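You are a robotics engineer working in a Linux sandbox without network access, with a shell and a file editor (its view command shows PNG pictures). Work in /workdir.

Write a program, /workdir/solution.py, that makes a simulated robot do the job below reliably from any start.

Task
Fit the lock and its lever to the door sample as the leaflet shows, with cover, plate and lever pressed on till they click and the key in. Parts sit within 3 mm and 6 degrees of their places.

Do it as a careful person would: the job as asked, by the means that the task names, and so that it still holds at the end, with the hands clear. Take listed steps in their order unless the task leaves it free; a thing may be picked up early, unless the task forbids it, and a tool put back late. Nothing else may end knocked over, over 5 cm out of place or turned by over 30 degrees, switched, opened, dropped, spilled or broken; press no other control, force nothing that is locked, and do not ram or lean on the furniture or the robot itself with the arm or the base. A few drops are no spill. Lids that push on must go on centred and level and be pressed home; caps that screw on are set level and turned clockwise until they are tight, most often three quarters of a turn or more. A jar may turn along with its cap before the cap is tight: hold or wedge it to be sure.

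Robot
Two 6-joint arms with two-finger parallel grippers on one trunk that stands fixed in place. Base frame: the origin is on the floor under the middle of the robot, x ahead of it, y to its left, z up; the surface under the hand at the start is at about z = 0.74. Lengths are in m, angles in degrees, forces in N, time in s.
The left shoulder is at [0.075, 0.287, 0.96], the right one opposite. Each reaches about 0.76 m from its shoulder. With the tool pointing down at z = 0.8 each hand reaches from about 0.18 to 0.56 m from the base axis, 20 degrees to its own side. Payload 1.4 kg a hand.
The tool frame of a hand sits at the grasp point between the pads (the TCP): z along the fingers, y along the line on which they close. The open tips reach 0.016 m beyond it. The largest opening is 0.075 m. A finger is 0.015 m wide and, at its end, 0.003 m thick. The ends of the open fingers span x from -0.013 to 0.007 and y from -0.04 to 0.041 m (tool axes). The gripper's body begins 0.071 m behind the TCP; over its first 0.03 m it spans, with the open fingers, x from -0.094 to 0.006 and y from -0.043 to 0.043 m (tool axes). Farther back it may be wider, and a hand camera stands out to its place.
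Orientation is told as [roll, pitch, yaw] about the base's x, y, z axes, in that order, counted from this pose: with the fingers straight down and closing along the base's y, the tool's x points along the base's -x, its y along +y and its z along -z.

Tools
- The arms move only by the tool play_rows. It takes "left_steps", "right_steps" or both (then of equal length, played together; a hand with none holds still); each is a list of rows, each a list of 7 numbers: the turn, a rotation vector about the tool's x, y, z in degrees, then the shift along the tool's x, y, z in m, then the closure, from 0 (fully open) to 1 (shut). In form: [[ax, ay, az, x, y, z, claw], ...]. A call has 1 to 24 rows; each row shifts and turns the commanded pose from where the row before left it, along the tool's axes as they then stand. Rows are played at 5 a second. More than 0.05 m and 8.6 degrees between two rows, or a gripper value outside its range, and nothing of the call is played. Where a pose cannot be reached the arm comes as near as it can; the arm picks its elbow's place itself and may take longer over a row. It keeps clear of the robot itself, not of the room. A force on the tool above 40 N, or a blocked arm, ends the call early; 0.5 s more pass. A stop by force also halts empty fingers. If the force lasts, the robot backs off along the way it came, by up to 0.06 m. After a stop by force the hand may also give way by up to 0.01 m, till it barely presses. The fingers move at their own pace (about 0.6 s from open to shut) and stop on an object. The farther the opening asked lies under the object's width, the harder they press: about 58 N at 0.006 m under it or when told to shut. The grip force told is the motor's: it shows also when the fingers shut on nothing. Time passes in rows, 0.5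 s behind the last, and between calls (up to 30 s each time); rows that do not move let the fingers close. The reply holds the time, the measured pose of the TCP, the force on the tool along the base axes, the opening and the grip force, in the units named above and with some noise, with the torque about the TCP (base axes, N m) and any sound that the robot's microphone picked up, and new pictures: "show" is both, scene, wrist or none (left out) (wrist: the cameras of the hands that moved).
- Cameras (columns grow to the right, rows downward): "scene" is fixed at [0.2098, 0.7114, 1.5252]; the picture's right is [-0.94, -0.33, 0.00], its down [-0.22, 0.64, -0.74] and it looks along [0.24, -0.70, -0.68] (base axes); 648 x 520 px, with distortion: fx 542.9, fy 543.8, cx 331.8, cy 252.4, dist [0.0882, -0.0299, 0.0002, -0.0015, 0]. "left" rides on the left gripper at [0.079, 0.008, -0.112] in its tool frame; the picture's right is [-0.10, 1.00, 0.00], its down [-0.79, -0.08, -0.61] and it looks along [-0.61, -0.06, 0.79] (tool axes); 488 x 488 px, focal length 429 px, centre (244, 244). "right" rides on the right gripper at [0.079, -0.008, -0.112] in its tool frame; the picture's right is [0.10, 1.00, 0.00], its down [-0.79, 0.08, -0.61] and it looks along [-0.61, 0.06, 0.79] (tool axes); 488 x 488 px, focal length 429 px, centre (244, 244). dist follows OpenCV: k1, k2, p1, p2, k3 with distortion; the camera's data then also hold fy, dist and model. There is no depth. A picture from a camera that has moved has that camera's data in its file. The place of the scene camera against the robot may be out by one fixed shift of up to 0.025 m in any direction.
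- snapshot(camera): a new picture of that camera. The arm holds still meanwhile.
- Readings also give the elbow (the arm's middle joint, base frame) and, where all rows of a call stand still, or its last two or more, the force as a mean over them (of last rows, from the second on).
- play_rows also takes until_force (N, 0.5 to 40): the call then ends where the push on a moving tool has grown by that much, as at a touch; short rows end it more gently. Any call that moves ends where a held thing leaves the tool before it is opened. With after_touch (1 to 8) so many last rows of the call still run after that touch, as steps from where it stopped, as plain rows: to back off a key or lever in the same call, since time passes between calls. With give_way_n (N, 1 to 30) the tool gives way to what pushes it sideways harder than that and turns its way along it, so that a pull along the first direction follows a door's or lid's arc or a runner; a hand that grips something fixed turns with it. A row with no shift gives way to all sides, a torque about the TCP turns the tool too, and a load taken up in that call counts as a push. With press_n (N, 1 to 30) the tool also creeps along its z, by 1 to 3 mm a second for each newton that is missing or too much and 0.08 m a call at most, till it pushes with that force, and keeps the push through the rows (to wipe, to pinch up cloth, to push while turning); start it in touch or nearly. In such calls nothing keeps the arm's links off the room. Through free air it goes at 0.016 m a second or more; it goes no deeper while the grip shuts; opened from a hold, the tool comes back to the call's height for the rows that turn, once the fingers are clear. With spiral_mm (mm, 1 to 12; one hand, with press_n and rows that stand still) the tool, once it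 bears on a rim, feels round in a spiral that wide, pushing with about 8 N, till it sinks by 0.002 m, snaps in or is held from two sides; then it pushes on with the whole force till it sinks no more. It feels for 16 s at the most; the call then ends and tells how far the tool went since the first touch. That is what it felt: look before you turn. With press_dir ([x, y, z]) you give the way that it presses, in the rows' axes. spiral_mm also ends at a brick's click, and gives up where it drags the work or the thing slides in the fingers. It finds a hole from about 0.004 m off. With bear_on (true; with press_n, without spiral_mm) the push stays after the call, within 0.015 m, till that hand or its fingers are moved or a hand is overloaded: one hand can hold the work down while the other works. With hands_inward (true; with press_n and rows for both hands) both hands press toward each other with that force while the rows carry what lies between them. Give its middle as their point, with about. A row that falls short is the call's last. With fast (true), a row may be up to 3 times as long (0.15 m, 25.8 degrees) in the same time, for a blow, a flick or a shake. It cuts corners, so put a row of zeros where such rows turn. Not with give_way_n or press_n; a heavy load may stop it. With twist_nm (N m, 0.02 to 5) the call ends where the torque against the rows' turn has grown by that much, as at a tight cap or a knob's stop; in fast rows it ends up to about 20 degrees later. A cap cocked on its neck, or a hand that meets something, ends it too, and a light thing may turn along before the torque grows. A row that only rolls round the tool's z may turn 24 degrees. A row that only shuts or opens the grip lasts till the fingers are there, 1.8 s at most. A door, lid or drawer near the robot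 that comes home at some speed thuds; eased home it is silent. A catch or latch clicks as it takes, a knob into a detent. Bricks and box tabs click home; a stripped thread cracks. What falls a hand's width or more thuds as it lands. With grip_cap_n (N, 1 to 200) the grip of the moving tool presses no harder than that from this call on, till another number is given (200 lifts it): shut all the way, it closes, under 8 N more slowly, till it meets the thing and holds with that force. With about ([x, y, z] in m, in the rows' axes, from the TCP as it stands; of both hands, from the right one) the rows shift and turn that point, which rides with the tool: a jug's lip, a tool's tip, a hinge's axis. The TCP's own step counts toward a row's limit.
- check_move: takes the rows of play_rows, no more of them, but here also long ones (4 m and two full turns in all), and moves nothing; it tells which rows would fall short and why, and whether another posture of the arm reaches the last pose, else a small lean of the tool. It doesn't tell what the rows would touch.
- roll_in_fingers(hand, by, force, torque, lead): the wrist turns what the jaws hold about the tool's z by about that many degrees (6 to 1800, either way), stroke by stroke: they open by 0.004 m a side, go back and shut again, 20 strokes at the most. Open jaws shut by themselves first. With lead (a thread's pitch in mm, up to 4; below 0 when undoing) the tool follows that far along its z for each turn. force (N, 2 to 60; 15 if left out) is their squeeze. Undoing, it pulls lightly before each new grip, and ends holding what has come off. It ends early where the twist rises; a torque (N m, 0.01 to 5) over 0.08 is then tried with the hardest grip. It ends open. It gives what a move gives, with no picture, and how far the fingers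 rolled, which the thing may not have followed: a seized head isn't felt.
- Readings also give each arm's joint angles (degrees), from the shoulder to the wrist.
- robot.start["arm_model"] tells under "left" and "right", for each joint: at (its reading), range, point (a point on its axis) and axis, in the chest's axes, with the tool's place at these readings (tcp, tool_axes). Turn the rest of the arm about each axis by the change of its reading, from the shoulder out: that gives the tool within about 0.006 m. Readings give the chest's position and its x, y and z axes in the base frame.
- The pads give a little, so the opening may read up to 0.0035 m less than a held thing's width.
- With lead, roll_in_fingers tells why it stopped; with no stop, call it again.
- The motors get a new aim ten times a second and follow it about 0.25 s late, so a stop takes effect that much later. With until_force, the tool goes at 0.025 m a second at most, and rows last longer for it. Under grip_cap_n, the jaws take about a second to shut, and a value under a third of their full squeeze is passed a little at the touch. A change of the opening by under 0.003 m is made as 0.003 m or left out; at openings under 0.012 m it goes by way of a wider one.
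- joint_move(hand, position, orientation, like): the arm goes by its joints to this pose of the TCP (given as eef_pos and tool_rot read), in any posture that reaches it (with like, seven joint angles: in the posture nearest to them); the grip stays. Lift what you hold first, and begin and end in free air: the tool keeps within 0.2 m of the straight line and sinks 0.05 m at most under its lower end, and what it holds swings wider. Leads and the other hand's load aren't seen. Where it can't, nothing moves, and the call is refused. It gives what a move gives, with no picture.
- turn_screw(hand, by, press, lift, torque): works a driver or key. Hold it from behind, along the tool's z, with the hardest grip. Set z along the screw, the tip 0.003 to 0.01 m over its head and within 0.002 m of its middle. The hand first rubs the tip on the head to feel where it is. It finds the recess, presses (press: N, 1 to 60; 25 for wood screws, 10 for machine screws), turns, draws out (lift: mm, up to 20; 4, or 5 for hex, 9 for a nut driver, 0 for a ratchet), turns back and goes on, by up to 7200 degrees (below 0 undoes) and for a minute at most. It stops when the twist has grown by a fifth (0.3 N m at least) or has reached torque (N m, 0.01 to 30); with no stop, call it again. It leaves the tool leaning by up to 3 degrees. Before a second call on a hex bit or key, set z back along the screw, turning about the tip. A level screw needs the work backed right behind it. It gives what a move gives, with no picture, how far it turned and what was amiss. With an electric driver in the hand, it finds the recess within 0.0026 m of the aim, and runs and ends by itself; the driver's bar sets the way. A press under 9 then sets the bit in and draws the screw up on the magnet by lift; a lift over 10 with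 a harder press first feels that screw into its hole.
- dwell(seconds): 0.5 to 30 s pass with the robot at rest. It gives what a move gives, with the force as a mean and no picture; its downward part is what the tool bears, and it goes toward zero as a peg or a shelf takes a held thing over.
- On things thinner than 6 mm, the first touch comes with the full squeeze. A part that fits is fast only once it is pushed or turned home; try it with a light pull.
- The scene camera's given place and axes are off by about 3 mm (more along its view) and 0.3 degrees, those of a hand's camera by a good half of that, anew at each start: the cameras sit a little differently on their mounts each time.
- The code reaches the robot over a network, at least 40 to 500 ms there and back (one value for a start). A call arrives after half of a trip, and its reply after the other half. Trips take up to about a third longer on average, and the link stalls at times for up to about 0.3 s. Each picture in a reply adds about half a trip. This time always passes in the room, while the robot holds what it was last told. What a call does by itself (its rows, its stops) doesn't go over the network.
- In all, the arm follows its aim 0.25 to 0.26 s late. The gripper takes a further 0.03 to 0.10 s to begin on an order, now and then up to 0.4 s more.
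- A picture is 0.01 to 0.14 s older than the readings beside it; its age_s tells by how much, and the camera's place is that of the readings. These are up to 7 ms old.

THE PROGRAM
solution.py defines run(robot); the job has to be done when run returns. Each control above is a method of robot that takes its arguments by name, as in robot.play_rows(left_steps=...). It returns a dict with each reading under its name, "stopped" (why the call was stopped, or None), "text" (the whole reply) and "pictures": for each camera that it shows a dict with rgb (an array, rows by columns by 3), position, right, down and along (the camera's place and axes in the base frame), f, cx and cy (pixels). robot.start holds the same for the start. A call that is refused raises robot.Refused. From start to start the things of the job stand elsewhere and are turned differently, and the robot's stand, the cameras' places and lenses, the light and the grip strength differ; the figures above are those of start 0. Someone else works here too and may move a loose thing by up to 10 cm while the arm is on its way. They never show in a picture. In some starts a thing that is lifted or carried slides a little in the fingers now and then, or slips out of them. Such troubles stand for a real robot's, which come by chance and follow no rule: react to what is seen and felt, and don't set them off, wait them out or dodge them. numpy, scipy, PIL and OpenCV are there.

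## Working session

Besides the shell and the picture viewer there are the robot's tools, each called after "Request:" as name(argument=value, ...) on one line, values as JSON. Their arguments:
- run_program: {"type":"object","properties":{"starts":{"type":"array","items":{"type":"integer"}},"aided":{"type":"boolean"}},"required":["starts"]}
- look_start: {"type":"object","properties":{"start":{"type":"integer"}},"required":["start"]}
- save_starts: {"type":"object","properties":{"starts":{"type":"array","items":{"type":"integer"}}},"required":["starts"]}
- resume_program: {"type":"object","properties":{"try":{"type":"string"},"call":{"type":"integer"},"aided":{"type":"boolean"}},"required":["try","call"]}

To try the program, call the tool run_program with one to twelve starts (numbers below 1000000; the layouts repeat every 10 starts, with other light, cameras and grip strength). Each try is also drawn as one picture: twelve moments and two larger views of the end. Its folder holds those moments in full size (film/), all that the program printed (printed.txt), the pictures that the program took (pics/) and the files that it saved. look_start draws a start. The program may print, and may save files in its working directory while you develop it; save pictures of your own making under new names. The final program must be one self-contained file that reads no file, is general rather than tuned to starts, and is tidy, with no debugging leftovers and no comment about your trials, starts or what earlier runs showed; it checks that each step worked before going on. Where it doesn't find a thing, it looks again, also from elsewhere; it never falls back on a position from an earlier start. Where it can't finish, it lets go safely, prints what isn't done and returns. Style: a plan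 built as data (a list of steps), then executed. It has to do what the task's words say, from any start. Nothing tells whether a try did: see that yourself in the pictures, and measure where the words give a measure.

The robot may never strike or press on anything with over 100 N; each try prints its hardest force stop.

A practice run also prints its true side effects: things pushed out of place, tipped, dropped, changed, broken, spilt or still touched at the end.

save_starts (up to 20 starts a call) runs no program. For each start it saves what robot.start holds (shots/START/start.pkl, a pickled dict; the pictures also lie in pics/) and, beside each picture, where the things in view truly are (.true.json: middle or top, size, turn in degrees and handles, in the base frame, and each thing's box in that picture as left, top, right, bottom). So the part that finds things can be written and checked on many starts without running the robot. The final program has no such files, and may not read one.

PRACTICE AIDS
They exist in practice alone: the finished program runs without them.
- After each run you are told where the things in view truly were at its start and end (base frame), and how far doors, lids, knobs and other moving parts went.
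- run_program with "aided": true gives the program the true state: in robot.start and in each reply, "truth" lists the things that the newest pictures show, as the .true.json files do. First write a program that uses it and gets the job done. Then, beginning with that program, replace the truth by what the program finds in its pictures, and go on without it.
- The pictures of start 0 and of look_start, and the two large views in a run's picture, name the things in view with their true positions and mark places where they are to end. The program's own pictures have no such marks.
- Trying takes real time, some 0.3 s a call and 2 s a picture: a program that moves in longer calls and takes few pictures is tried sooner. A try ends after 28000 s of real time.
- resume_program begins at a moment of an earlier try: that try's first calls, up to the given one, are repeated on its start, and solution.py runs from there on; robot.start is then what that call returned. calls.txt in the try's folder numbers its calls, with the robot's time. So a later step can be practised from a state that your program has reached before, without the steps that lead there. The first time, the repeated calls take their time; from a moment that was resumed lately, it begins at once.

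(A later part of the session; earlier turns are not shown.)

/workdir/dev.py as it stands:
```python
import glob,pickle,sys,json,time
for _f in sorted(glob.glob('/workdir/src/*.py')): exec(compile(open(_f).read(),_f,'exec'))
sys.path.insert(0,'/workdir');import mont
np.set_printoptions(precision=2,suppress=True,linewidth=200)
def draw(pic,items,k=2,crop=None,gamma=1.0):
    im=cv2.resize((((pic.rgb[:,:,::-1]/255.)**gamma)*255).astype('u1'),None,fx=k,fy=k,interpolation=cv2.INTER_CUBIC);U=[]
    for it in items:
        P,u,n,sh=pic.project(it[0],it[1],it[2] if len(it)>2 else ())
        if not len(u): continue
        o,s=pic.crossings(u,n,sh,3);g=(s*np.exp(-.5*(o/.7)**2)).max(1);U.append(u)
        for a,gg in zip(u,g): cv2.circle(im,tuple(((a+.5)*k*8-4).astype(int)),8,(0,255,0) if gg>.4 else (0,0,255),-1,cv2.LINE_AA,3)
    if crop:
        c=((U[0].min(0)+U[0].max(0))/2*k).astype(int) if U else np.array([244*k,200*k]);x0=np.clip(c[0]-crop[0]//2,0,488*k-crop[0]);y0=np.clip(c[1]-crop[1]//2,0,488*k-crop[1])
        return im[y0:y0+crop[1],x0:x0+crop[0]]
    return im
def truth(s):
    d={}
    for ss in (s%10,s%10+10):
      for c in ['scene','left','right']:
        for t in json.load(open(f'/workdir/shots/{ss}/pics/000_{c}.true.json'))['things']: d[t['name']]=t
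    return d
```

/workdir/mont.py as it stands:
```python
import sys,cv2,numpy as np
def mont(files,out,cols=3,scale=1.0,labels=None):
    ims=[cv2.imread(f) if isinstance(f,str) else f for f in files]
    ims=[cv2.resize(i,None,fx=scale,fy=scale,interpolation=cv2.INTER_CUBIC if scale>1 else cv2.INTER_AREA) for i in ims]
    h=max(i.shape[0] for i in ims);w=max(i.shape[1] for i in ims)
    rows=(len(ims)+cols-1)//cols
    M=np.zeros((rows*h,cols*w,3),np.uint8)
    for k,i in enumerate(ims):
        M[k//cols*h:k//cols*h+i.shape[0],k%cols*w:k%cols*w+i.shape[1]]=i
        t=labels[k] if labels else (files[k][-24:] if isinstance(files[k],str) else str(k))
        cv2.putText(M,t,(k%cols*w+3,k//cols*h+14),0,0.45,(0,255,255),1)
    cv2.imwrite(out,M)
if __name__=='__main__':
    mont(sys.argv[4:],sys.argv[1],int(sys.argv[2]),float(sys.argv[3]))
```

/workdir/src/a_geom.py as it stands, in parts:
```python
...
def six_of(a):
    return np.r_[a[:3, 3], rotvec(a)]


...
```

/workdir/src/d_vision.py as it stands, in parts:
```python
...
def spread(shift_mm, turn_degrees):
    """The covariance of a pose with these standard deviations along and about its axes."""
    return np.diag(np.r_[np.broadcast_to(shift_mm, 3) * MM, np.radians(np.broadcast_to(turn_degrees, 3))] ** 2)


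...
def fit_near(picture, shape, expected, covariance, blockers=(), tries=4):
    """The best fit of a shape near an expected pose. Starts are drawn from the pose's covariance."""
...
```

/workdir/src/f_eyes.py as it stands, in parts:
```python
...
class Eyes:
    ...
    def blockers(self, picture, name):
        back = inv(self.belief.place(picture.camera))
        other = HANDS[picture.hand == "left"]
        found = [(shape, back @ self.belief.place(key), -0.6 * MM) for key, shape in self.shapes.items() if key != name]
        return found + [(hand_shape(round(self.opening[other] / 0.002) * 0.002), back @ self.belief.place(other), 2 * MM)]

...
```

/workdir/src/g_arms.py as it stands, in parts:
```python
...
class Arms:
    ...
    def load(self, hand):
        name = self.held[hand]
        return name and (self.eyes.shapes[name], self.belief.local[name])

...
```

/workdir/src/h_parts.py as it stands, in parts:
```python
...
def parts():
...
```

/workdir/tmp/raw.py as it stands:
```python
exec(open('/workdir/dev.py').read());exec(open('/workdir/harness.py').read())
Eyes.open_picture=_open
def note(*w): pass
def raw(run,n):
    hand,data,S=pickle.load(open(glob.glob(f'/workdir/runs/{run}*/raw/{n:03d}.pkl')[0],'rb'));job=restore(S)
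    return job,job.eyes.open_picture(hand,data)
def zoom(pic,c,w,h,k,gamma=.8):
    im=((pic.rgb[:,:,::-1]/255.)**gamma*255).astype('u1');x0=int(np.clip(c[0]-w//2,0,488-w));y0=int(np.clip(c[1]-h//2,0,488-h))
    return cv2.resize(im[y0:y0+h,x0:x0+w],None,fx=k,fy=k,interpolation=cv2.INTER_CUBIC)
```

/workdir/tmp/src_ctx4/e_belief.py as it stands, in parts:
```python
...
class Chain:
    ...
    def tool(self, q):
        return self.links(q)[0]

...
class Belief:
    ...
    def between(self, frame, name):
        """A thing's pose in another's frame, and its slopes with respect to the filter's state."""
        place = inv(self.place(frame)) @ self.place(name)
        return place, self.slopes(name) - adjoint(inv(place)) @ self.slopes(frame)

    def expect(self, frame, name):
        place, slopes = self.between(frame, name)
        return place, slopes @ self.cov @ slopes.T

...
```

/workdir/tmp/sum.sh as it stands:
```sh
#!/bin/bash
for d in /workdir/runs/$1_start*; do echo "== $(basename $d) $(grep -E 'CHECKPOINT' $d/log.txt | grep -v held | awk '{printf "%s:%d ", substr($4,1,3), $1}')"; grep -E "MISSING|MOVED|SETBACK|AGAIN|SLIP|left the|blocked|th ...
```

Request:
run_program(starts=[50,51,52,54,58,53,55,56])

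```text
start 50: the program ran to its end; ended at 220 s after 152 calls; force stops 0; side effects: dl lock is still touched; picture: runs/039_start50/film.png
truly, at the start (base frame, m): mortise lock middle [0.563, 0.301, 0.771], turned -96.0 degrees; lock cylinder middle [0.273, -0.304, 0.774], turned 177.0 degrees; square spindle middle [0.561, -0.259, 0.791], turned -92.0 degrees; handle rose middle [0.631, -0.276, 0.769], turned -92.0 degrees; door key middle [0.558, -0.394, 0.772], turned -92.0 degrees; rose cover middle [0.426, 0.177, 0.745], turned -34.0 degrees; keyhole plate middle [0.38, 0.016, 0.744], turned 170.0 degrees; door lever middle [0.675, -0.398, 0.798], turned -92.0 degrees
truly, at the end (base frame, m): mortise lock middle [0.427, -0.054, 0.797], turned -88.0 degrees; lock cylinder middle [0.273, -0.304, 0.774], turned 177.0 degrees; square spindle middle [0.561, -0.259, 0.791], turned -92.0 degrees; handle rose middle [0.631, -0.276, 0.769], turned -92.0 degrees; door key middle [0.558, -0.394, 0.772], turned -92.0 degrees; rose cover middle [0.426, 0.177, 0.745], turned -34.0 degrees; keyhole plate middle [0.38, 0.016, 0.744], turned 170.0 degrees; door lever middle [0.675, -0.398, 0.798], turned -92.0 degrees; fittings holder middle [0.599, -0.336, 0.768], turned -92.0 degrees; lock rest middle [0.574, 0.3, 0.752], turned -96.0 degrees; door lock leaflet middle [0.835, 0.002, 0.873], turned -96.0 degrees

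start 51: the program ran to its end; ended at 91 s after 31 calls; force stops 0; side effects: none; picture: runs/039_start51/film.png
truly, at the start (base frame, m): mortise lock middle [0.623, 0.281, 0.771], turned -62.0 degrees; lock cylinder middle [0.251, -0.301, 0.774], turned -180.0 degrees; square spindle middle [0.43, -0.368, 0.791], turned -65.0 degrees; handle rose middle [0.5, -0.352, 0.769], turned -65.0 degrees; door key middle [0.487, -0.49, 0.772], turned -65.0 degrees; rose cover middle [0.338, -0.006, 0.745], turned 15.0 degrees; keyhole plate middle [0.376, 0.243, 0.744], turned 157.0 degrees; door lever middle [0.593, -0.441, 0.798], turned -65.0 degrees; fittings holder middle [0.498, -0.419, 0.768], turned -65.0 degrees
truly, at the end (base frame, m): mortise lock middle [0.623, 0.281, 0.771], turned -62.0 degrees; lock cylinder middle [0.251, -0.301, 0.774], turned -180.0 degrees; square spindle middle [0.43, -0.368, 0.791], turned -65.0 degrees; handle rose middle [0.5, -0.352, 0.769], turned -65.0 degrees; door key middle [0.487, -0.49, 0.772], turned -65.0 degrees; rose cover middle [0.338, -0.006, 0.745], turned 15.0 degrees; keyhole plate middle [0.376, 0.243, 0.744], turned 157.0 degrees; door lever middle [0.593, -0.441, 0.798], turned -65.0 degrees; drain grate middle [0.431, 0.485, 0.76], turned -90.0 degrees; grate rest middle [0.431, 0.485, 0.749], turned -90.0 degrees; dip tube middle [0.535, 0.482, 0.761], turned -90.0 degrees; fittings holder middle [0.498, -0.419, 0.768], turned -65.0 degrees

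start 52: the program ran to its end; ended at 614 s after 364 calls; force stops 0; side effects: none; picture: runs/039_start52/film.png
truly, at the start (base frame, m): mortise lock middle [0.456, 0.195, 0.771], turned -84.0 degrees; lock cylinder middle [0.672, -0.509, 0.774], turned 144.0 degrees; square spindle middle [0.379, -0.381, 0.791], turned -72.0 degrees; handle rose middle [0.45, -0.374, 0.769], turned -72.0 degrees; door key middle [0.421, -0.51, 0.772], turned -72.0 degrees; rose cover middle [0.57, 0.202, 0.745], turned -119.0 degrees; keyhole plate middle [0.354, -0.072, 0.744], turned 92.0 degrees; door lever middle [0.532, -0.473, 0.798], turned -72.0 degrees; lock rest middle [0.466, 0.196, 0.752], turned -84.0 degrees; fittings holder middle [0.44, -0.44, 0.768], turned -72.0 degrees
truly, at the end (base frame, m): mortise lock middle [0.509, -0.105, 0.786], turned -90.0 degrees; lock cylinder middle [0.529, -0.155, 0.786], turned -90.0 degrees; square spindle middle [0.53, -0.075, 0.798], turned -90.0 degrees; handle rose middle [0.53, -0.075, 0.806], turned -90.0 degrees; door key middle [0.53, -0.147, 0.822], turned -90.0 degrees; rose cover middle [0.53, -0.075, 0.812], turned -147.0 degrees; keyhole plate middle [0.53, -0.155, 0.812], turned -90.0 degrees; door lever middle [0.586, -0.075, 0.846], turned -90.0 degrees; drain grate middle [0.431, 0.435, 0.76], turned -90.0 degrees; fittings holder middle [0.44, -0.44, 0.768], turned -72.0 degrees; drain frame middle [0.435, 0.565, 0.76], turned -90.0 degrees; lock rest middle [0.467, 0.196, 0.752], turned -84.0 degrees; dip tube middle [0.535, 0.432, 0.761], turned -90.0 degrees

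start 54: the program ran to its end; ended at 646 s after 347 calls; force stops 0; side effects: none; picture: runs/039_start54/film.png
truly, at the start (base frame, m): mortise lock middle [0.532, 0.235, 0.771], turned -80.0 degrees; lock cylinder middle [0.661, -0.349, 0.774], turned -145.0 degrees; square spindle middle [0.398, -0.302, 0.791], turned -100.0 degrees; handle rose middle [0.464, -0.329, 0.769], turned -100.0 degrees; door key middle [0.375, -0.436, 0.772], turned -100.0 degrees; rose cover middle [0.4, 0.372, 0.745], turned -54.0 degrees; keyhole plate middle [0.396, 0.229, 0.744], turned -138.0 degrees; door lever middle [0.49, -0.455, 0.798], turned -100.0 degrees; fittings holder middle [0.425, -0.383, 0.768], turned -100.0 degrees; lock rest middle [0.542, 0.236, 0.752], turned -80.0 degrees
truly, at the end (base frame, m): mortise lock middle [0.559, -0.055, 0.786], turned -90.0 degrees; lock cylinder middle [0.58, -0.106, 0.786], turned -90.0 degrees; square spindle middle [0.58, -0.025, 0.798], turned -90.0 degrees; handle rose middle [0.58, -0.025, 0.806], turned -90.0 degrees; rose cover middle [0.58, -0.025, 0.812], turned -69.0 degrees; keyhole plate middle [0.58, -0.105, 0.812], turned -90.0 degrees; door lever middle [0.636, -0.025, 0.846], turned -90.0 degrees; fittings holder middle [0.425, -0.383, 0.768], turned -100.0 degrees; drain frame middle [0.485, 0.615, 0.76], turned -90.0 degrees; dip tube middle [0.585, 0.482, 0.761], turned -90.0 degrees

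start 58: the program ran to its end; ended at 625 s after 346 calls; force stops 0; side effects: none; picture: runs/039_start58/film.png
truly, at the start (base frame, m): mortise lock middle [0.615, 0.307, 0.771], turned -64.0 degrees; lock cylinder middle [0.403, -0.002, 0.774], turned -40.0 degrees; square spindle middle [0.405, -0.216, 0.791], turned -98.0 degrees; handle rose middle [0.473, -0.24, 0.769], turned -98.0 degrees; door key middle [0.387, -0.35, 0.772], turned -98.0 degrees; rose cover middle [0.47, 0.435, 0.745], turned 52.0 degrees; keyhole plate middle [0.403, 0.068, 0.744], turned -110.0 degrees; door lever middle [0.503, -0.366, 0.798], turned -98.0 degrees; fittings holder middle [0.435, -0.296, 0.768], turned -98.0 degrees; lock rest middle [0.624, 0.311, 0.752], turned -64.0 degrees
truly, at the end (base frame, m): mortise lock middle [0.559, -0.005, 0.786], turned -90.0 degrees; lock cylinder middle [0.58, -0.056, 0.786], turned -90.0 degrees; square spindle middle [0.58, 0.025, 0.798], turned 180.0 degrees; handle rose middle [0.58, 0.025, 0.806], turned -90.0 degrees; door key middle [0.58, -0.047, 0.822], turned -90.0 degrees; rose cover middle [0.58, 0.025, 0.812], turned 4.0 degrees; keyhole plate middle [0.58, -0.055, 0.812], turned -90.0 degrees; door lever middle [0.636, 0.026, 0.846], turned -89.0 degrees; fittings holder middle [0.435, -0.296, 0.768], turned -98.0 degrees; drain grate middle [0.481, 0.535, 0.76], turned -90.0 degrees; grate rest middle [0.481, 0.535, 0.749], turned -90.0 degrees

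start 53: the program ran to its end; ended at 574 s after 313 calls; force stops 0; side effects: none; picture: runs/039_start53/film.png
truly, at the start (base frame, m): mortise lock middle [0.61, 0.215, 0.771], turned -94.0 degrees; lock cylinder middle [0.596, -0.238, 0.774], turned -128.0 degrees; square spindle middle [0.437, -0.283, 0.791], turned -88.0 degrees; handle rose middle [0.507, -0.295, 0.769], turned -88.0 degrees; door key middle [0.441, -0.418, 0.772], turned -88.0 degrees; rose cover middle [0.458, 0.278, 0.745], turned 146.0 degrees; keyhole plate middle [0.344, -0.101, 0.744], turned -118.0 degrees; door lever middle [0.558, -0.414, 0.798], turned -88.0 degrees; fittings holder middle [0.479, -0.356, 0.768], turned -88.0 degrees; lock rest middle [0.62, 0.215, 0.752], turned -94.0 degrees
truly, at the end (base frame, m): mortise lock middle [0.509, -0.055, 0.786], turned -90.0 degrees; lock cylinder middle [0.53, -0.106, 0.786], turned -91.0 degrees; square spindle middle [0.53, -0.025, 0.798], turned -90.0 degrees; handle rose middle [0.53, -0.025, 0.806], turned -90.0 degrees; door key middle [0.53, -0.097, 0.822], turned -91.0 degrees; rose cover middle [0.53, -0.025, 0.812], turned 71.0 degrees; keyhole plate middle [0.53, -0.105, 0.812], turned -90.0 degrees; door lever middle [0.586, -0.025, 0.846], turned -90.0 degrees; drain grate middle [0.431, 0.485, 0.76], turned -90.0 degrees; grate rest middle [0.431, 0.485, 0.749], turned -90.0 degrees; fittings holder middle [0.479, -0.356, 0.768], turned -88.0 degrees; dip tube middle [0.535, 0.482, 0.761], turned -90.0 degrees; drain frame middle [0.435, 0.615, 0.76], turned -90.0 degrees; trap cup middle [0.542, 0.565, 0.772], turned -90.0 degrees

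start 55: the program ran to its end; ended at 690 s after 333 calls; force stops 1, the hardest at 40 N; side effects: none; picture: runs/039_start55/film.png
truly, at the start (base frame, m): mortise lock middle [0.653, 0.222, 0.771], turned -105.0 degrees; lock cylinder middle [0.393, -0.405, 0.774], turned 8.0 degrees; square spindle middle [0.496, -0.378, 0.791], turned -69.0 degrees; handle rose middle [0.567, -0.366, 0.769], turned -69.0 degrees; door key middle [0.545, -0.504, 0.772], turned -69.0 degrees; rose cover middle [0.465, 0.17, 0.745], turned -71.0 degrees; keyhole plate middle [0.365, 0.09, 0.744], turned -72.0 degrees; door lever middle [0.654, -0.461, 0.798], turned -69.0 degrees; fittings holder middle [0.561, -0.433, 0.768], turned -69.0 degrees
truly, at the end (base frame, m): mortise lock middle [0.509, -0.055, 0.786], turned -90.0 degrees; lock cylinder middle [0.53, -0.106, 0.786], turned -90.0 degrees; square spindle middle [0.53, -0.025, 0.798], turned -90.0 degrees; handle rose middle [0.53, -0.025, 0.806], turned -90.0 degrees; door key middle [0.53, -0.097, 0.822], turned -90.0 degrees; rose cover middle [0.53, -0.025, 0.812], turned -101.0 degrees; keyhole plate middle [0.53, -0.105, 0.812], turned -90.0 degrees; door lever middle [0.586, -0.025, 0.846], turned -90.0 degrees; fittings holder middle [0.56, -0.432, 0.768], turned -69.0 degrees

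start 56: the program ran to its end; ended at 201 s after 154 calls; force stops 0; side effects: dl lock is still touched; picture: runs/039_start56/film.png
truly, at the start (base frame, m): mortise lock middle [0.589, 0.288, 0.771], turned -108.0 degrees; lock cylinder middle [0.559, -0.255, 0.774], turned 136.0 degrees; square spindle middle [0.29, -0.372, 0.791], turned -62.0 degrees; handle rose middle [0.359, -0.352, 0.769], turned -62.0 degrees; door key middle [0.354, -0.491, 0.772], turned -62.0 degrees; rose cover middle [0.39, 0.169, 0.745], turned -144.0 degrees; keyhole plate middle [0.293, -0.012, 0.744], turned -53.0 degrees; door lever middle [0.457, -0.436, 0.798], turned -62.0 degrees; fittings holder middle [0.361, -0.419, 0.768], turned -62.0 degrees
truly, at the end (base frame, m): mortise lock middle [0.418, -0.056, 0.847], turned -85.0 degrees; lock cylinder middle [0.559, -0.255, 0.774], turned 136.0 degrees; square spindle middle [0.29, -0.372, 0.791], turned -62.0 degrees; handle rose middle [0.359, -0.352, 0.769], turned -62.0 degrees; door key middle [0.354, -0.491, 0.772], turned -62.0 degrees; keyhole plate middle [0.293, -0.012, 0.744], turned -53.0 degrees; door lever middle [0.457, -0.436, 0.798], turned -62.0 degrees; fittings holder middle [0.361, -0.419, 0.768], turned -62.0 degrees; lock rest middle [0.601, 0.285, 0.752], turned -108.0 degrees; door lock leaflet middle [0.813, -0.033, 0.873], turned -92.0 degrees
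```

```bash
cd /workdir; tmp/sum.sh 039 8; for s in 50 51 56; do echo; tail -n 14 runs/039_start$s/log.txt | cut -c1-170; done
```

```text
== 039_start50 sur:67 
219.9 SETBACK the lock does not go into the mortise
== 039_start51 
 90.7 SETBACK the right hand cannot reach where it is needed
== 039_start52 sur:94 loc:203 cyl:267 spi:314 ros:369 cov:432 pla:494 lev:566 key:610 
502.3 MISSING the lever is not where it was
514.3 MISSING the lever is not where it was
614.4 DONE
== 039_start53 sur:79 loc:147 cyl:229 spi:282 ros:334 cov:411 pla:466 lev:519 key:568 
540.0 excess 1.0189778826182094
573.4 DONE
== 039_start54 sur:78 loc:163 cyl:235 spi:291 ros:353 cov:439 pla:515 lev:582 key:640 
371.4 MISSING the cover is not where it was
645.9 DONE
== 039_start55 sur:79 loc:160 cyl:231 spi:300 ros:371 cov:474 pla:551 lev:620 key:684 
689.5 DONE
== 039_start56 sur:66 
200.7 SETBACK the lock does not go into the mortise
== 039_start58 sur:71 loc:178 cyl:251 spi:314 ros:371 cov:444 pla:510 lev:564 key:618 
624.9 DONE

207.1   corner [-3.1 -0.1  8.9] [-0.6  2.5  2.5]
208.2   corner [-2.3  3.6  6.1] [-0.6  2.7  2.8]
209.2   corner [-2.4  3.1  3.9] [-0.3  3.1  2.6]
210.4   corner [-2.2  4.7  1.3] [0.5 3.4 2.7]
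211.4   corner [-2.   5.2  1. ] [0.1 3.3 2.9]
212.5   corner [-2.   6.2  1.7] [-0.1  3.1  3.1]
213.5   corner [-2.   6.6  2.6] [-0.2  3.   3.2]
214.6   corner [-1.2  5.5  8.5] [-1.3  2.1  3.3]
215.6   corner [-1.3  3.9  3.4] [-0.5  3.   3.1]
216.6   corner [-2.   3.7 -0.7] [0.3 3.6 2.6]
217.8   corner [-2.1  5.2  0.9] [0.  3.2 2.9]
218.8   corner [-1.6  6.   5.3] [-0.1  2.8  3.3]
219.9   corner [-1.6  4.1  3.9] [-0.   3.   2.9]
219.9 SETBACK the lock does not go into the mortise

 47.3   pic 5 r door 0.88/237/0.90 s1 [-0.  -0.3  0.3  0.2 -0.1  0.1]
 47.3   pic 5 r cover 0.82/137/0.94 s-1 NEW
 61.4   pic 7 l door 0.85/440/0.93 s0 [-0.4  0.8 -0.5  0.1  0.   0. ]
 61.4   pic 7 l holder 0.62/76 s1 [ 0.2 -0.4 -0.7  0.1 -0.  -0.1]
 65.8   pic 8 l lock 0.78/397/0.85 s4 [ 0.1 -1.8 -2.4 -0.1 -0.1 -0.1]
 69.1   pic 9 l lock 0.73/289/0.80 s8 [ 1.7 -1.1  0.6 -0.4  0.3 -0.2]
 69.1   pic 9 l plate 0.82/167/0.94 s2 [-0.   0.4 -0.4  0.1  0.1  0.4]
 73.4   pic 10 l door 0.91/298/0.91 s2 [ 1.  -0.8  2.4 -0.2 -0.2 -0. ]
 73.4   pic 10 l plate 0.82/167/0.94 s1 [ 0.5 -0.   0.1 -0.   0.1 -0. ]
 73.4   pic 10 l cover 0.83/137/0.94 s4 [-0.4  0.6  0.5 -0.3 -0.1 -0.8]
 80.8   pic 11 r holder 0.79/275/0.91 s4 [ 1.6 -0.7 -2.3  0.2  0.1  0.3]
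 83.9   pic 12 r holder 0.64/44 s2 [-0.4  1.7 -0.8  0.2  0.1  0. ]
 87.0   pic 13 r door 0.80/164/0.95 s2 [-0.3 -0.3 -0.2  0.1  0.3 -0. ]
 90.7 SETBACK the right hand cannot reach where it is needed

195.4   corner [ 2.2 -2.5 52.2] [-0.8  2.3  4.8]
196.3 CALL 149 play_rows {} F [0.6, 0.0, -2.8] left hand out of reach, approached as far as the arm can: row 1 (row 1: the arm would meet the robot's body; short by 0.009
196.3   corner [ 2.2 -2.5 52.2] [-0.8  2.3  4.8]
197.2 CALL 150 play_rows {} F [-0.2, 0.0, -2.9] left hand out of reach, approached as far as the arm can: row 1 (row 1: the arm would meet the robot's body; short by 0.01
197.2   corner [ 2.2 -2.5 52.2] [-0.8  2.3  4.8]
198.1 CALL 151 play_rows {} F [-0.2, 0.2, -3.2] left hand out of reach, approached as far as the arm can: row 1 (row 1: the arm would meet the robot's body; short by 0.01
198.1   corner [ 2.2 -2.5 52.2] [-0.8  2.3  4.8]
198.9 CALL 152 play_rows {} F [-0.3, 0.2, -2.3] left hand out of reach, approached as far as the arm can: row 1 (row 1: the arm would meet the robot's body; short by 0.01
198.9   corner [ 2.2 -2.5 52.1] [-0.8  2.3  4.8]
199.8 CALL 153 play_rows {} F [-0.1, 0.4, -4.2] left hand out of reach, approached as far as the arm can: row 1 (row 1: the arm would meet the robot's body; short by 0.01
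199.8   corner [ 2.2 -2.5 52.1] [-0.8  2.3  4.8]
200.7 CALL 154 play_rows {} F [0.0, -0.1, -2.4] left hand out of reach, approached as far as the arm can: row 1 (row 1: the arm would meet the robot's body; short by 0.01
200.7   corner [ 2.2 -2.5 52.1] [-0.8  2.3  4.8]
200.7 SETBACK the lock does not go into the mortise
```

```bash
cd /workdir && for s in 50 56; do grep -n -E "TAKE|out of reach|in hand" runs/039_start$s/log.txt | cut -c1-260 | head -5;  grep -c "out of reach" runs/039_start$s/log.txt; done; grep -A28 "held lock" runs/039_start50/log.txt | cut -c1-120; grep TAKE runs/039_start51/log.txt; grep -B3 -A3 "CALL" runs/039_start55/log.txt | grep -B3 -A3 -i "force" | cut -c1-250 | head -20; for s in 52 54; do grep -B5 MISSING runs/039_start$s/log.txt | cut -c1-140; done
```

```text
13: 67.2 TAKE lock left 29.406537032822964 [ 9.4  1.4 -3.1] 0.020510080373786942
23: 87.9 in hand [ -1.   -1.4  -1.8 -14.2  -0.3  -1.6]
28:100.5 CALL 35 play_rows {} F [-0.4, 1.3, -3.6] left hand out of reach, approached as far as the arm can: row 4 (row 4: the arm would meet the robot's body; short by 0.004 m and 0.0 degrees) | the left forearm leant on something, up to 5 N
31:101.8 CALL 37 play_rows {} F [-1.6, 3.8, -1.4] left hand out of reach, approached as far as the arm can: row 1 (row 1: the arm would meet the robot's body; short by 0.006 m and 0.0 degrees)
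46:118.0 CALL 52 play_rows {} F [0.3, 0.5, -6.3] left hand out of reach, approached as far as the arm can: row 3 (row 3: the arm would meet the robot's body; short by 0.006 m and 2.0 degrees)
11
15: 66.8 TAKE lock left 26.7282940592498 [ 9.5  0.7 -3.1] 0.020510080373786942
25: 87.2 in hand [  1.   -2.   -3.7 -15.7   1.8  -0.9]
28: 96.9 CALL 31 play_rows {} F [-0.2, -0.6, -2.7] left hand out of reach, approached as far as the arm can: row 6 (row 6: the arm would meet the robot's body; short by 0.011 m and 0.0 degrees) | the left forearm leant on something, up to 6 N
29: 97.7 CALL 32 play_rows {} F [0.1, 0.4, -1.3] left hand out of reach, approached as far as the arm can: row 1 (row 1: the arm would meet the robot's body; short by 0.007 m and 0.0 degrees)
30: 98.6 CALL 33 play_rows {} F [-0.1, -0.3, -2.9] left hand out of reach, approached as far as the arm can: row 1 (row 1: the arm would meet the robot's body; short by 0.007 m and 1.0 degrees)
110
 89.8 CHECKPOINT 30 held lock
 98.5   pic 11 l door 0.71/62/0.89 s7 [ 1.3  0.1 -3.7 -0.1  0.5 -0.1]
 98.5   pic 11 l lock 0.72/90 s4 [ 1.4 -0.8  0.2  0.3  0.1 -0.4]
100.5 CALL 35 play_rows {} F [-0.4, 1.3, -3.6] left hand out of reach, approached as far as the arm can: row 4 (row 4: t
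100.5   pic 12 l door 0.24/115/0.22 s30 [-1.1  1.6  3.3 -0.2 -0.2  0.3]
100.5   pic 12 l lock 0.73/90 s7 [-0.4  0.1 -0.7 -0.3  0.2  0.9]
101.8 CALL 37 play_rows {} F [-1.6, 3.8, -1.4] left hand out of reach, approached as far as the arm can: row 1 (row 1: t
103.7   corner [-2.9  1.1 -3.8] [-0.1  3.   2. ]
104.7   corner [-0.7  8.7 -8. ] [-0.   3.3  3.2]
105.9   corner [-0.3  8.9 -8.6] [0.7 3.5 3.2]
107.0   corner [-0.2  9.  -7.7] [0.5 3.4 3.2]
108.0   corner [-0.5  9.3 -7.7] [1.3 3.4 3. ]
109.1   corner [-0.5  9.6 -8.2] [1.1 3.4 3.1]
110.1   corner [-0.4  9.6 -7.8] [0.5 3.4 3.1]
111.1   corner [-0.4  9.6 -8.4] [1.  3.5 3.2]
112.2   corner [-0.2  9.7 -8.2] [0.5 3.5 3.3]
113.2   corner [-0.4  9.9 -7.7] [1.2 3.4 3.2]
114.2   corner [-0.5 10.2 -7.9] [1.1 3.4 3.2]
115.3   corner [-0.2 10.5 -8.1] [0.7 3.3 3.5]
116.3   corner [-0.2 10.8 -8.1] [0.9 3.3 3.5]
116.3   pic 13 l lock 0.71/63 s6 [ 0.5 -0.5  0.4  0.9  0.4 -0.5]
118.0 CALL 52 play_rows {} F [0.3, 0.5, -6.3] left hand out of reach, approached as far as the arm can: row 3 (row 3: th
118.0   pic 14 l lock 0.71/60 s2 [ 0.2 -0.2  0.1 -0.  -0.1 -0.2]
119.2 CALL 54 play_rows {} F [1.0, -5.0, -8.8] left hand out of reach, approached as far as the arm can: row 1 (row 1: t
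120.8   corner [-2.5  2.8  4.5] [-0.   2.8  2.9]
121.9   corner [-2.3  4.1  3.2] [-0.9  3.   3. ]
122.9   corner [-2.2  4.   2.9] [-0.6  3.1  3. ]
124.0   corner [-2.5  3.9  2.6] [-0.1  3.2  2.7]
125.0   corner [-2.9  5.2 -1.7] [0.6 3.7 2.9]
145.1   corner [54.5  0.9 -1.9] [ 0.1  0.6 -0.1]
145.1   settle [  1.3   0.2 -13. ] [-3.6 -0.1  0.2]
148.0   settle [-0.3 -0.6 -1.4] [0.1 0.  0. ]
152.0 CALL 56 play_rows {} F [-1.7, 1.1, 1.9] stopped in row 6 (left hand): the force on the tool passed its limit at 40 N (the readings are from after the stop); the commanded pose is now the measured one
152.0   tip [ -1.2  -2.3 -15.6]
156.0   short 0.09033077975051373
158.3   pic 17 l door 0.81/219/0.86 s3 [-1.6 -0.2  0.3  0.  -0.  -0.1]
494.7 CHECKPOINT 291 plate
494.7 TAKE lever right 13.83409082054591 [ 5.7  0.  -8.2] 0.019
502.3   pic 63 r door 0.67/46 s1 [ 1.1 -0.1  1.   0.2 -0.  -0.2]
502.3   pic 63 r holder 0.82/43 s2 [-0.2  0.8 -0.4  0.1  0.1 -0.1]
502.3   pic 63 r lever 0.49/150 s1 [ 0.   0.1  0.6  0.3  0.4 -0.2]
502.3 MISSING the lever is not where it was
508.2   pic 64 r holder 0.77/223/0.89 s-1 NEW
508.2 TAKE lever right 13.831041771109113 [ 5.7  0.  -8.2] 0.019
514.3   pic 65 r door 0.68/42 s1 [ 0.8  0.   0.7  0.1 -0.  -0.1]
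514.3   pic 65 r holder 0.83/42 s1 [ 0.4  1.   0.2  0.1 -0.  -0. ]
514.3   pic 65 r lever 0.45/151 s0 [ 0.5  0.2  0.6  0.   0.1 -0.1]
514.3 MISSING the lever is not where it was
353.3 CALL 184 dwell {'seconds': 0.5} F [0.1, 0.2, -0.8] 
353.3 CHECKPOINT 184 rose
353.3 TAKE cover left 14.895242440134057 [ 1.8  6.8 -7.1] 0.054
368.8   pic 41 l cover 0.74/121/0.82 s17 [ 3.1 -1.   1.5  0.9 -0.5  4.2]
371.4   pic 42 l cover 0.09/135/0.08 s20 [ 4.  -1.4  1.7 -0.2 -0.7 -1.5]
371.4 MISSING the cover is not where it was
```

```bash
cd /workdir && for s in 50 56; do sed -n '/TAKE lock/,/held lock/p' runs/039_start$s/log.txt | cut -c1-120 | tail -7; done; python mont.py tmp/m.png 2 0.9 runs/039_start50/dbg/010.jpg runs/039_start56/dbg/010.jpg runs/039_start50/dbg/012.jpg runs/039_start54/dbg/042.jpg
```

```text
 82.3   settle [ 1.6 -1.2 -1.4] [0.3 0.5 0. ]
 84.1   settle [ 0.1 -0.   0.8] [0.3 0.1 0.1]
 85.5 closed 19.599999999999998 20.51008037378694
 87.9   pic 10 l lock 0.64/94 s25 [ 2.9  0.9 -3.1 -0.1  8.4  0.1]
 87.9 in hand [ -1.   -1.4  -1.8 -14.2  -0.3  -1.6]
 89.8 CALL 30 dwell {'seconds': 0.5} F [-0.1, 0.1, 0.0] 
 89.8 CHECKPOINT 30 held lock
 82.4   pic 9 l lock 0.52/242/0.61 s6 [-0.5 -0.6 -1.  -0.3  0.2 -0.4]
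 82.4   settle [-0.2  1.6 -0.3] [-0.3 -0.1  0.2]
 84.7 closed 19.599999999999998 20.51008037378694
 87.2   pic 10 l lock 0.68/93 s53 [ 5.7 -1.7 -5.7 -0.2 10.2 -1.4]
 87.2 in hand [  1.   -2.   -3.7 -15.7   1.8  -0.9]
 89.2 CALL 29 dwell {'seconds': 0.5} F [-0.4, 0.8, -0.6] 
 89.2 CHECKPOINT 29 held lock
```

View /workdir/tmp/m.png

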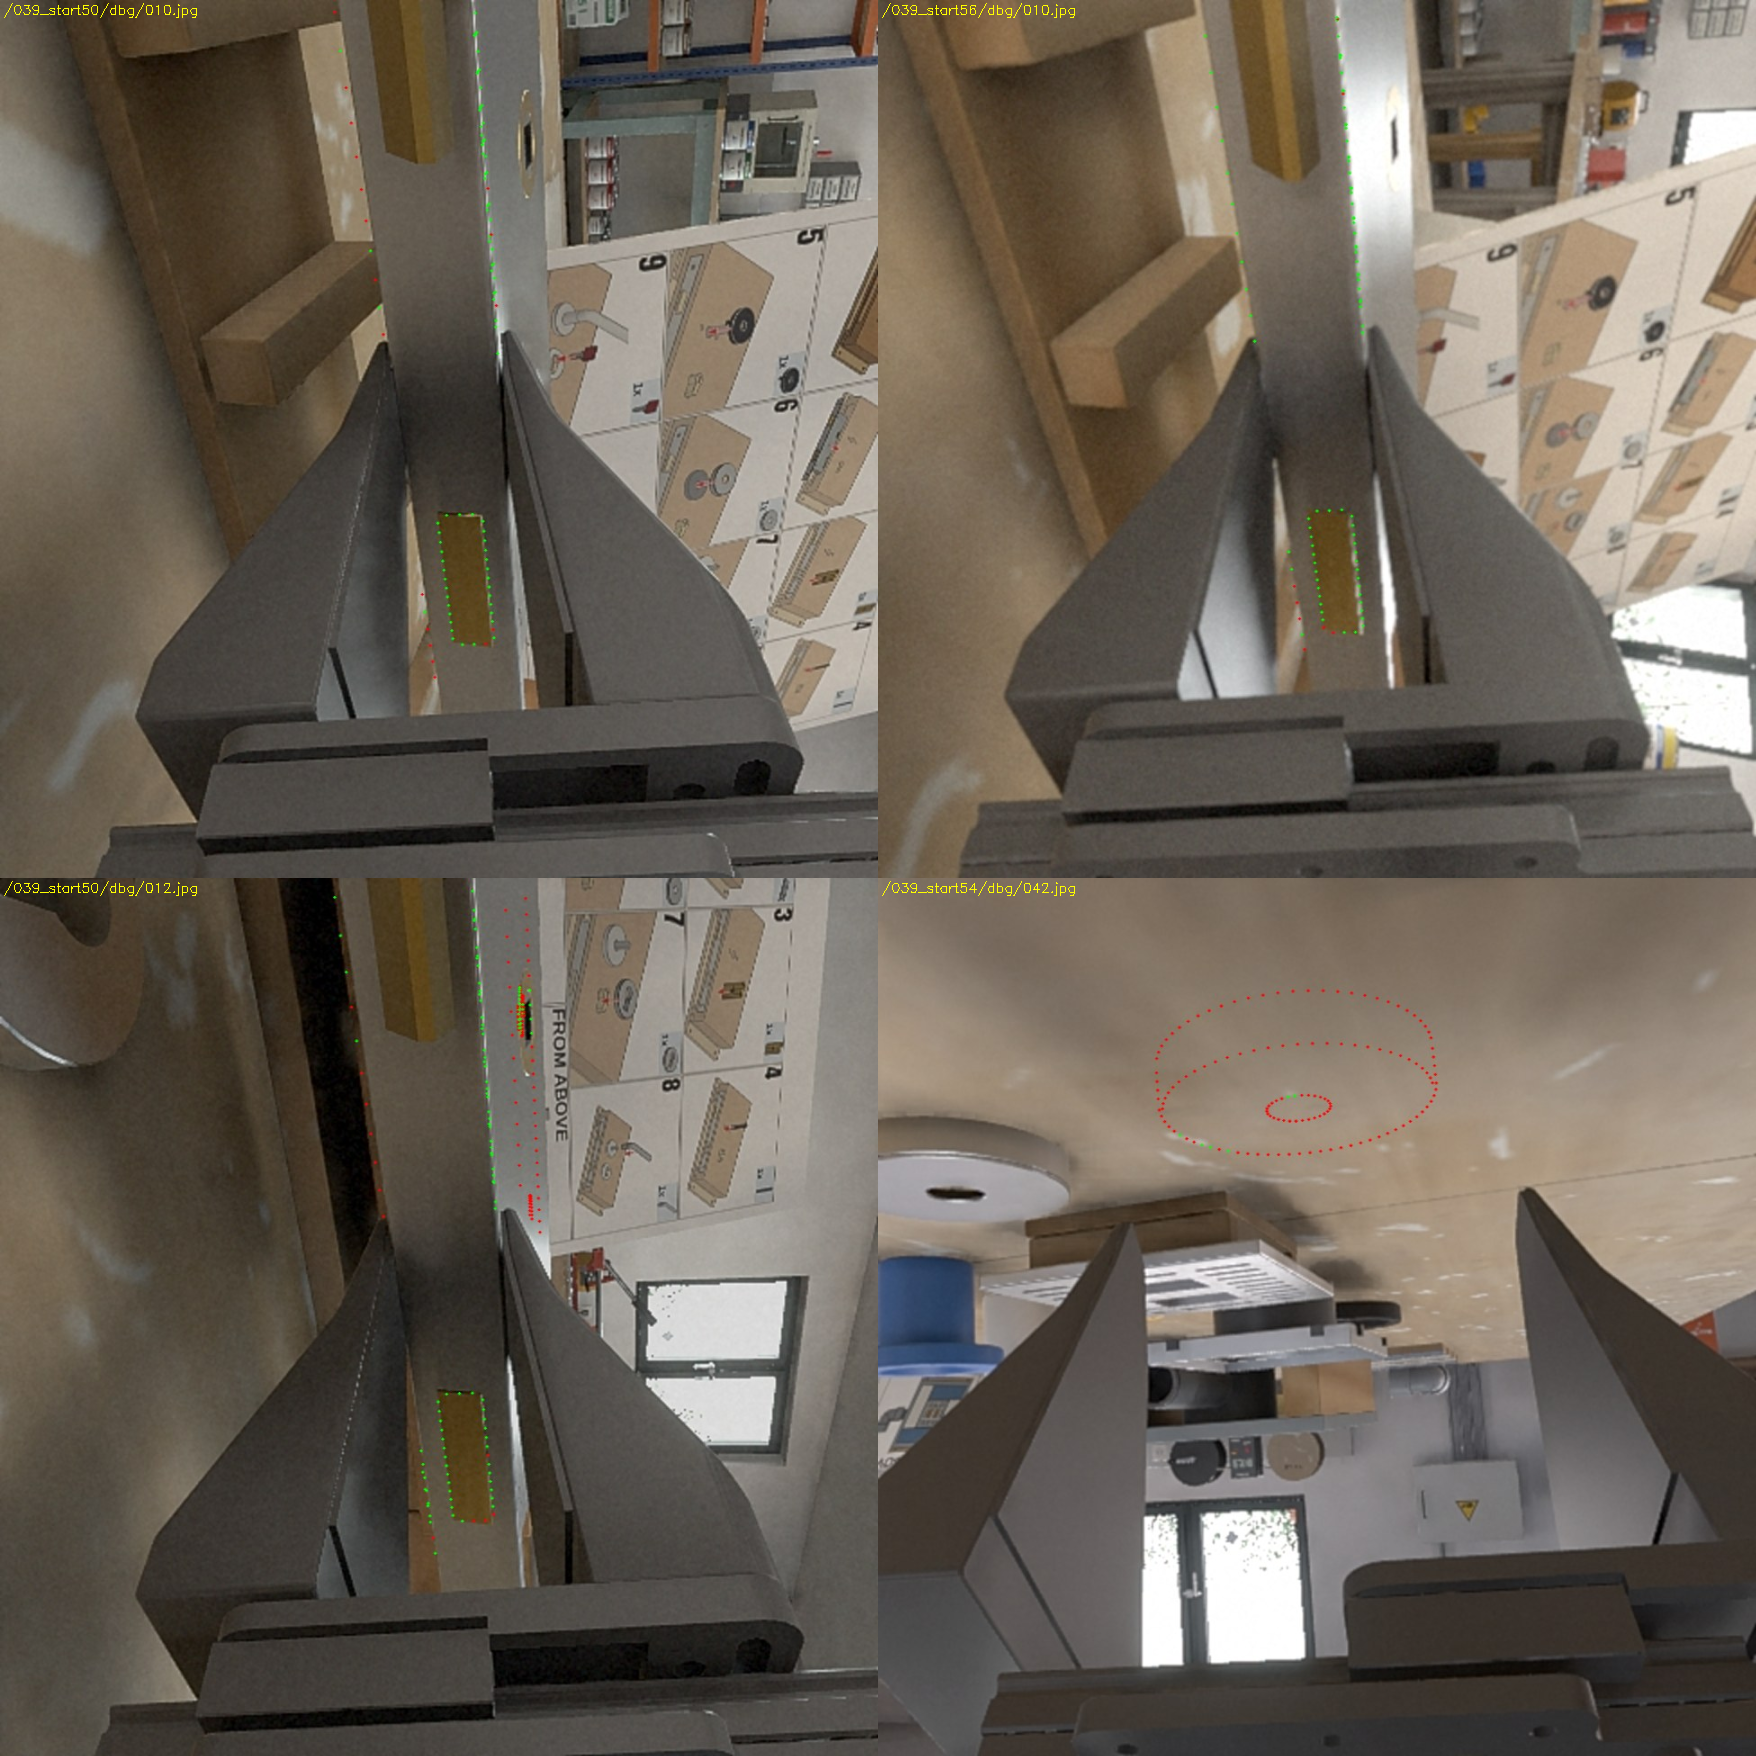

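```bash
cd /workdir && cat tmp/par.py | head -50; cat > tmp/t.py <<'E'
exec(open('/workdir/tmp/raw.py').read())
ims=[]
for run,n in (('039_start50',10),('039_start56',10),('039_start55',None)):
    if n is None: n=[int(f[-7:-4]) for f in sorted(glob.glob('runs/%s/raw/*.pkl'%run)) if pickle.load(open(f,'rb'))[2]['a']['held']['left']=='lock'][0]
    job,p=raw(run,n);E=job.eyes
    ex,cov=job.belief.expect(p.camera,'lock');bl=E.blockers(p,'lock')
    f=fit_near(p,E.shapes['lock'],ex,spread((1.5,1.5,1),(.5,.5,1.5)),bl);print(f,six_of(inv(ex)@f.place)*np.r_[[1e3]*3,[57.3]*3])
    ims.append(draw(p,[(E.shapes['lock'],f.place,bl)],4,None,.8)[:1100,700:1300])
cv2.imwrite('tmp/m.png',np.hstack(ims))
E
python tmp/t.py
```

```text
exec(open('/workdir/tmp/raw.py').read())
def get_views(run,ns,name,doubt=spread(1.5,2)):
    V=[]
    for n in ns:
        job,p=raw(run,n);job.lookout.landmarks(p);ex,cov=job.belief.expect(p.camera,name)
        V.append([p,ex,cov+doubt,job.eyes.blockers(p,name),ex])
    return V
def score(shape,V,update=False):
    tot=0;n=0
    for v in V:
        f=refine(v[0],shape,v[4],v[1],np.linalg.inv(v[2]),v[3],3.)
        if update:
            g=fit_near(v[0],shape,v[1],v[2],v[3],6)
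            if g.quality>f.quality: f=g
            v[4]=f.place
        tot+=f.quality;n+=1
    return tot/n
def tune(build,P,V,steps=(1,.5,.25,.12),keys=None):
    for st in steps:
        best=score(build(**P),V,True);best=score(build(**P),V)
        for k in keys or P:
            for sg in (1,-1):
                while True:
                    Q=dict(P);Q[k]=round(Q[k]+sg*st,2);s=score(build(**Q),V)
                    if s>best+1e-4: best,P=s,Q
                    else: break
        print(st,'%.3f'%best,P,flush=True)
    return P
def show(shape,V,w=600,k=2,cols=4,scale=.8):
    mont.mont([draw(v[0],[(shape,v[4],v[3])],k,(w,w),.8) for v in V],'tmp/m.png',cols,scale)
0.46/143 [ 4.59 -0.21  4.44 -0.13  0.39 -0.24]
0.34/141 [ 3.14  1.3   4.08 -0.12  0.92 -0.52]
0.46/143 [ 3.69 -0.2   3.37 -0.21  0.57 -0.33]
```

View /workdir/tmp/m.png

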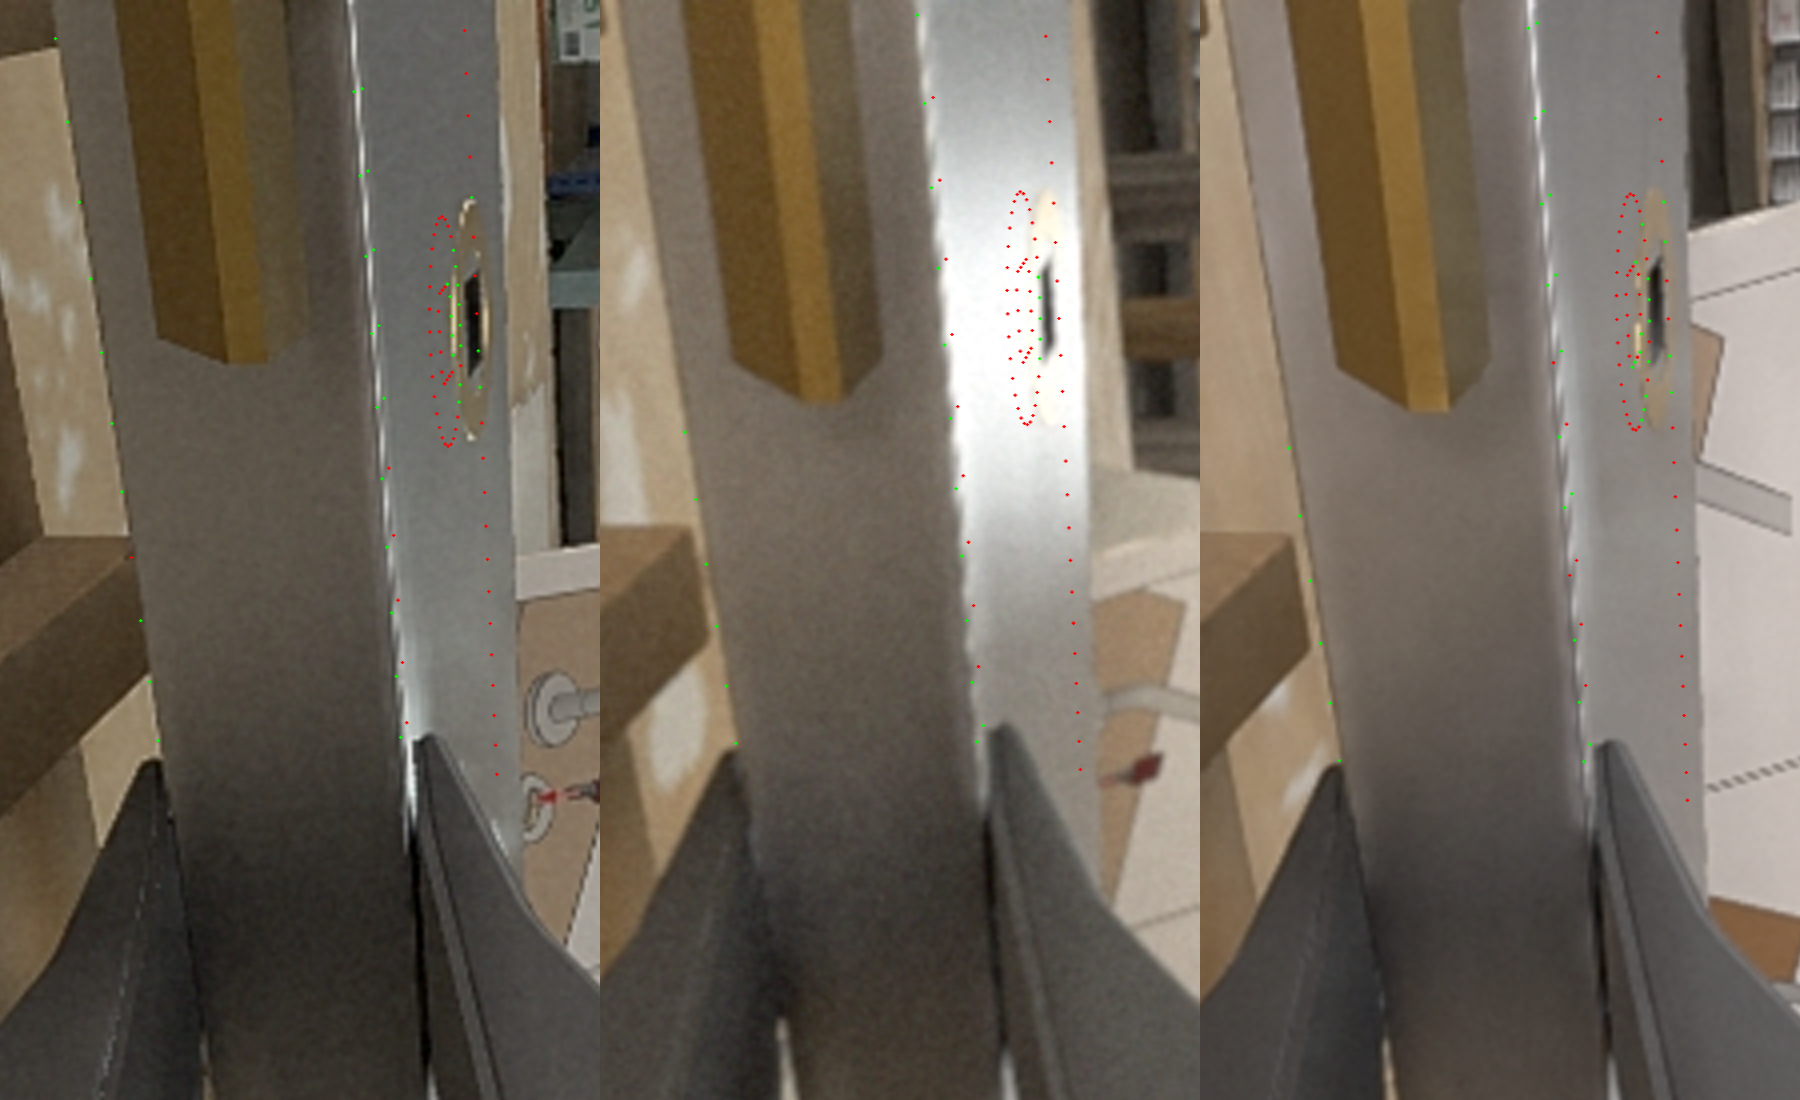

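```bash
cd /workdir && cat > tmp/t.py <<'E'
exec(open('/workdir/tmp/raw.py').read())
K=np.r_[[1e3]*3,[57.3]*3]
for run in ('039_start50','039_start56','039_start55'):
    S=pickle.load(open(sorted(glob.glob('runs/%s/ck_*.pkl'%run),key=lambda f:int(f.split('_')[-1][:-4]))[1],'rb'));print(S['tag'])
    n=[int(f[-7:-4]) for f in sorted(glob.glob('runs/%s/raw/*.pkl'%run)) if pickle.load(open(f,'rb'))[2]['a']['held']['left']=='lock'][0]
    job,p=raw(run,n);g=job.parts['lock'].grips[S['choice'][1]]
    print(six_of(inv(g.tool)@g.shut)*K,six_of(inv(g.tool)@inv(job.belief.local['lock']))*K,g.tool[:3,3]*1e3)
    print(np.sqrt(np.diag(job.belief.expect(p.camera,'lock')[1]))*K)
    job,p=raw(run,n-1);print(six_of(inv(g.tool)@job.belief.between('lock','left')[0])*K)
E
python tmp/t.py;  sed -n '/TAKE lock/,/held lock/p' runs/039_start55/log.txt | cut -c1-120
```

```text
held lock
[ 0.   -0.26 -0.03 -4.46  0.   -0.63] [-0.38  5.04 -0.12 -5.83 -0.14 -0.63] [-56.5  -33.15   1.47]
[1.6  1.6  1.62 2.   2.   2.01]
[ 1.3  -1.45 -1.79  0.24  0.39 -0.04]
held lock
[ 0.   -0.28 -0.03 -4.49 -0.   -0.31] [ 0.98  4.84 -0.17 -5.5   0.51  0.04] [-56.68 -32.08   1.53]
[1.58 1.56 1.56 2.   2.   2.01]
[-0.68  0.74 -0.56 -0.15 -0.26  0.06]
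held lock
[ 0.   -0.28 -0.03 -4.49 -0.   -0.31] [-0.49  4.06  0.38 -5.52  0.11 -0.3 ] [-56.68 -32.08   1.53]
[1.58 1.6  1.63 2.   2.   2.01]
[-1.58 -0.56 -1.59 -0.27  0.15 -0.06]
 79.3 TAKE lock left 23.556655814649787 [ 9.5  0.7 -3.1] 0.020510080373786942
 89.9   pic 10 l door 0.84/54 s1 [-0.5  0.1 -1.1 -0.1  0.2  0. ]
 89.9   pic 10 l lock 0.71/307/0.84 s2 [ 1.5 -0.7 -0.5 -0.1 -0.2 -0.3]
 93.4   pic 11 l lock 0.68/268/0.81 s1 [-0.4 -0.3 -0.1 -0.1 -0.1  0.1]
 97.7   settle [ 1.5  0.1 -5.2] [-0.2 -0.   0.2]
 99.1   settle [-0.7  0.6 -0.3] [-0.3  0.1 -0. ]
 99.1   pic 12 l lock 0.67/227/0.82 s3 [-0.7 -0.6  0.1 -0.  -0.   0.1]
 99.1   settle [-0.9 -0.5 -1.2] [-0.2  0.2  0. ]
101.6   settle [-0.6 -0.5  0.4] [0.  0.1 0.1]
103.3 closed 19.900000000000002 20.51008037378694
106.1   pic 13 l lock 0.59/144 s14 [ 3.2 -0.   5.3  0.2 -1.2  0.3]
106.1 in hand [-0.1 -0.7 -1.4 -4.3 -0.2 -0.3]
108.9 CALL 36 dwell {'seconds': 0.5} F [0.5, 0.5, 0.7] 
108.9 CHECKPOINT 36 held lock
```

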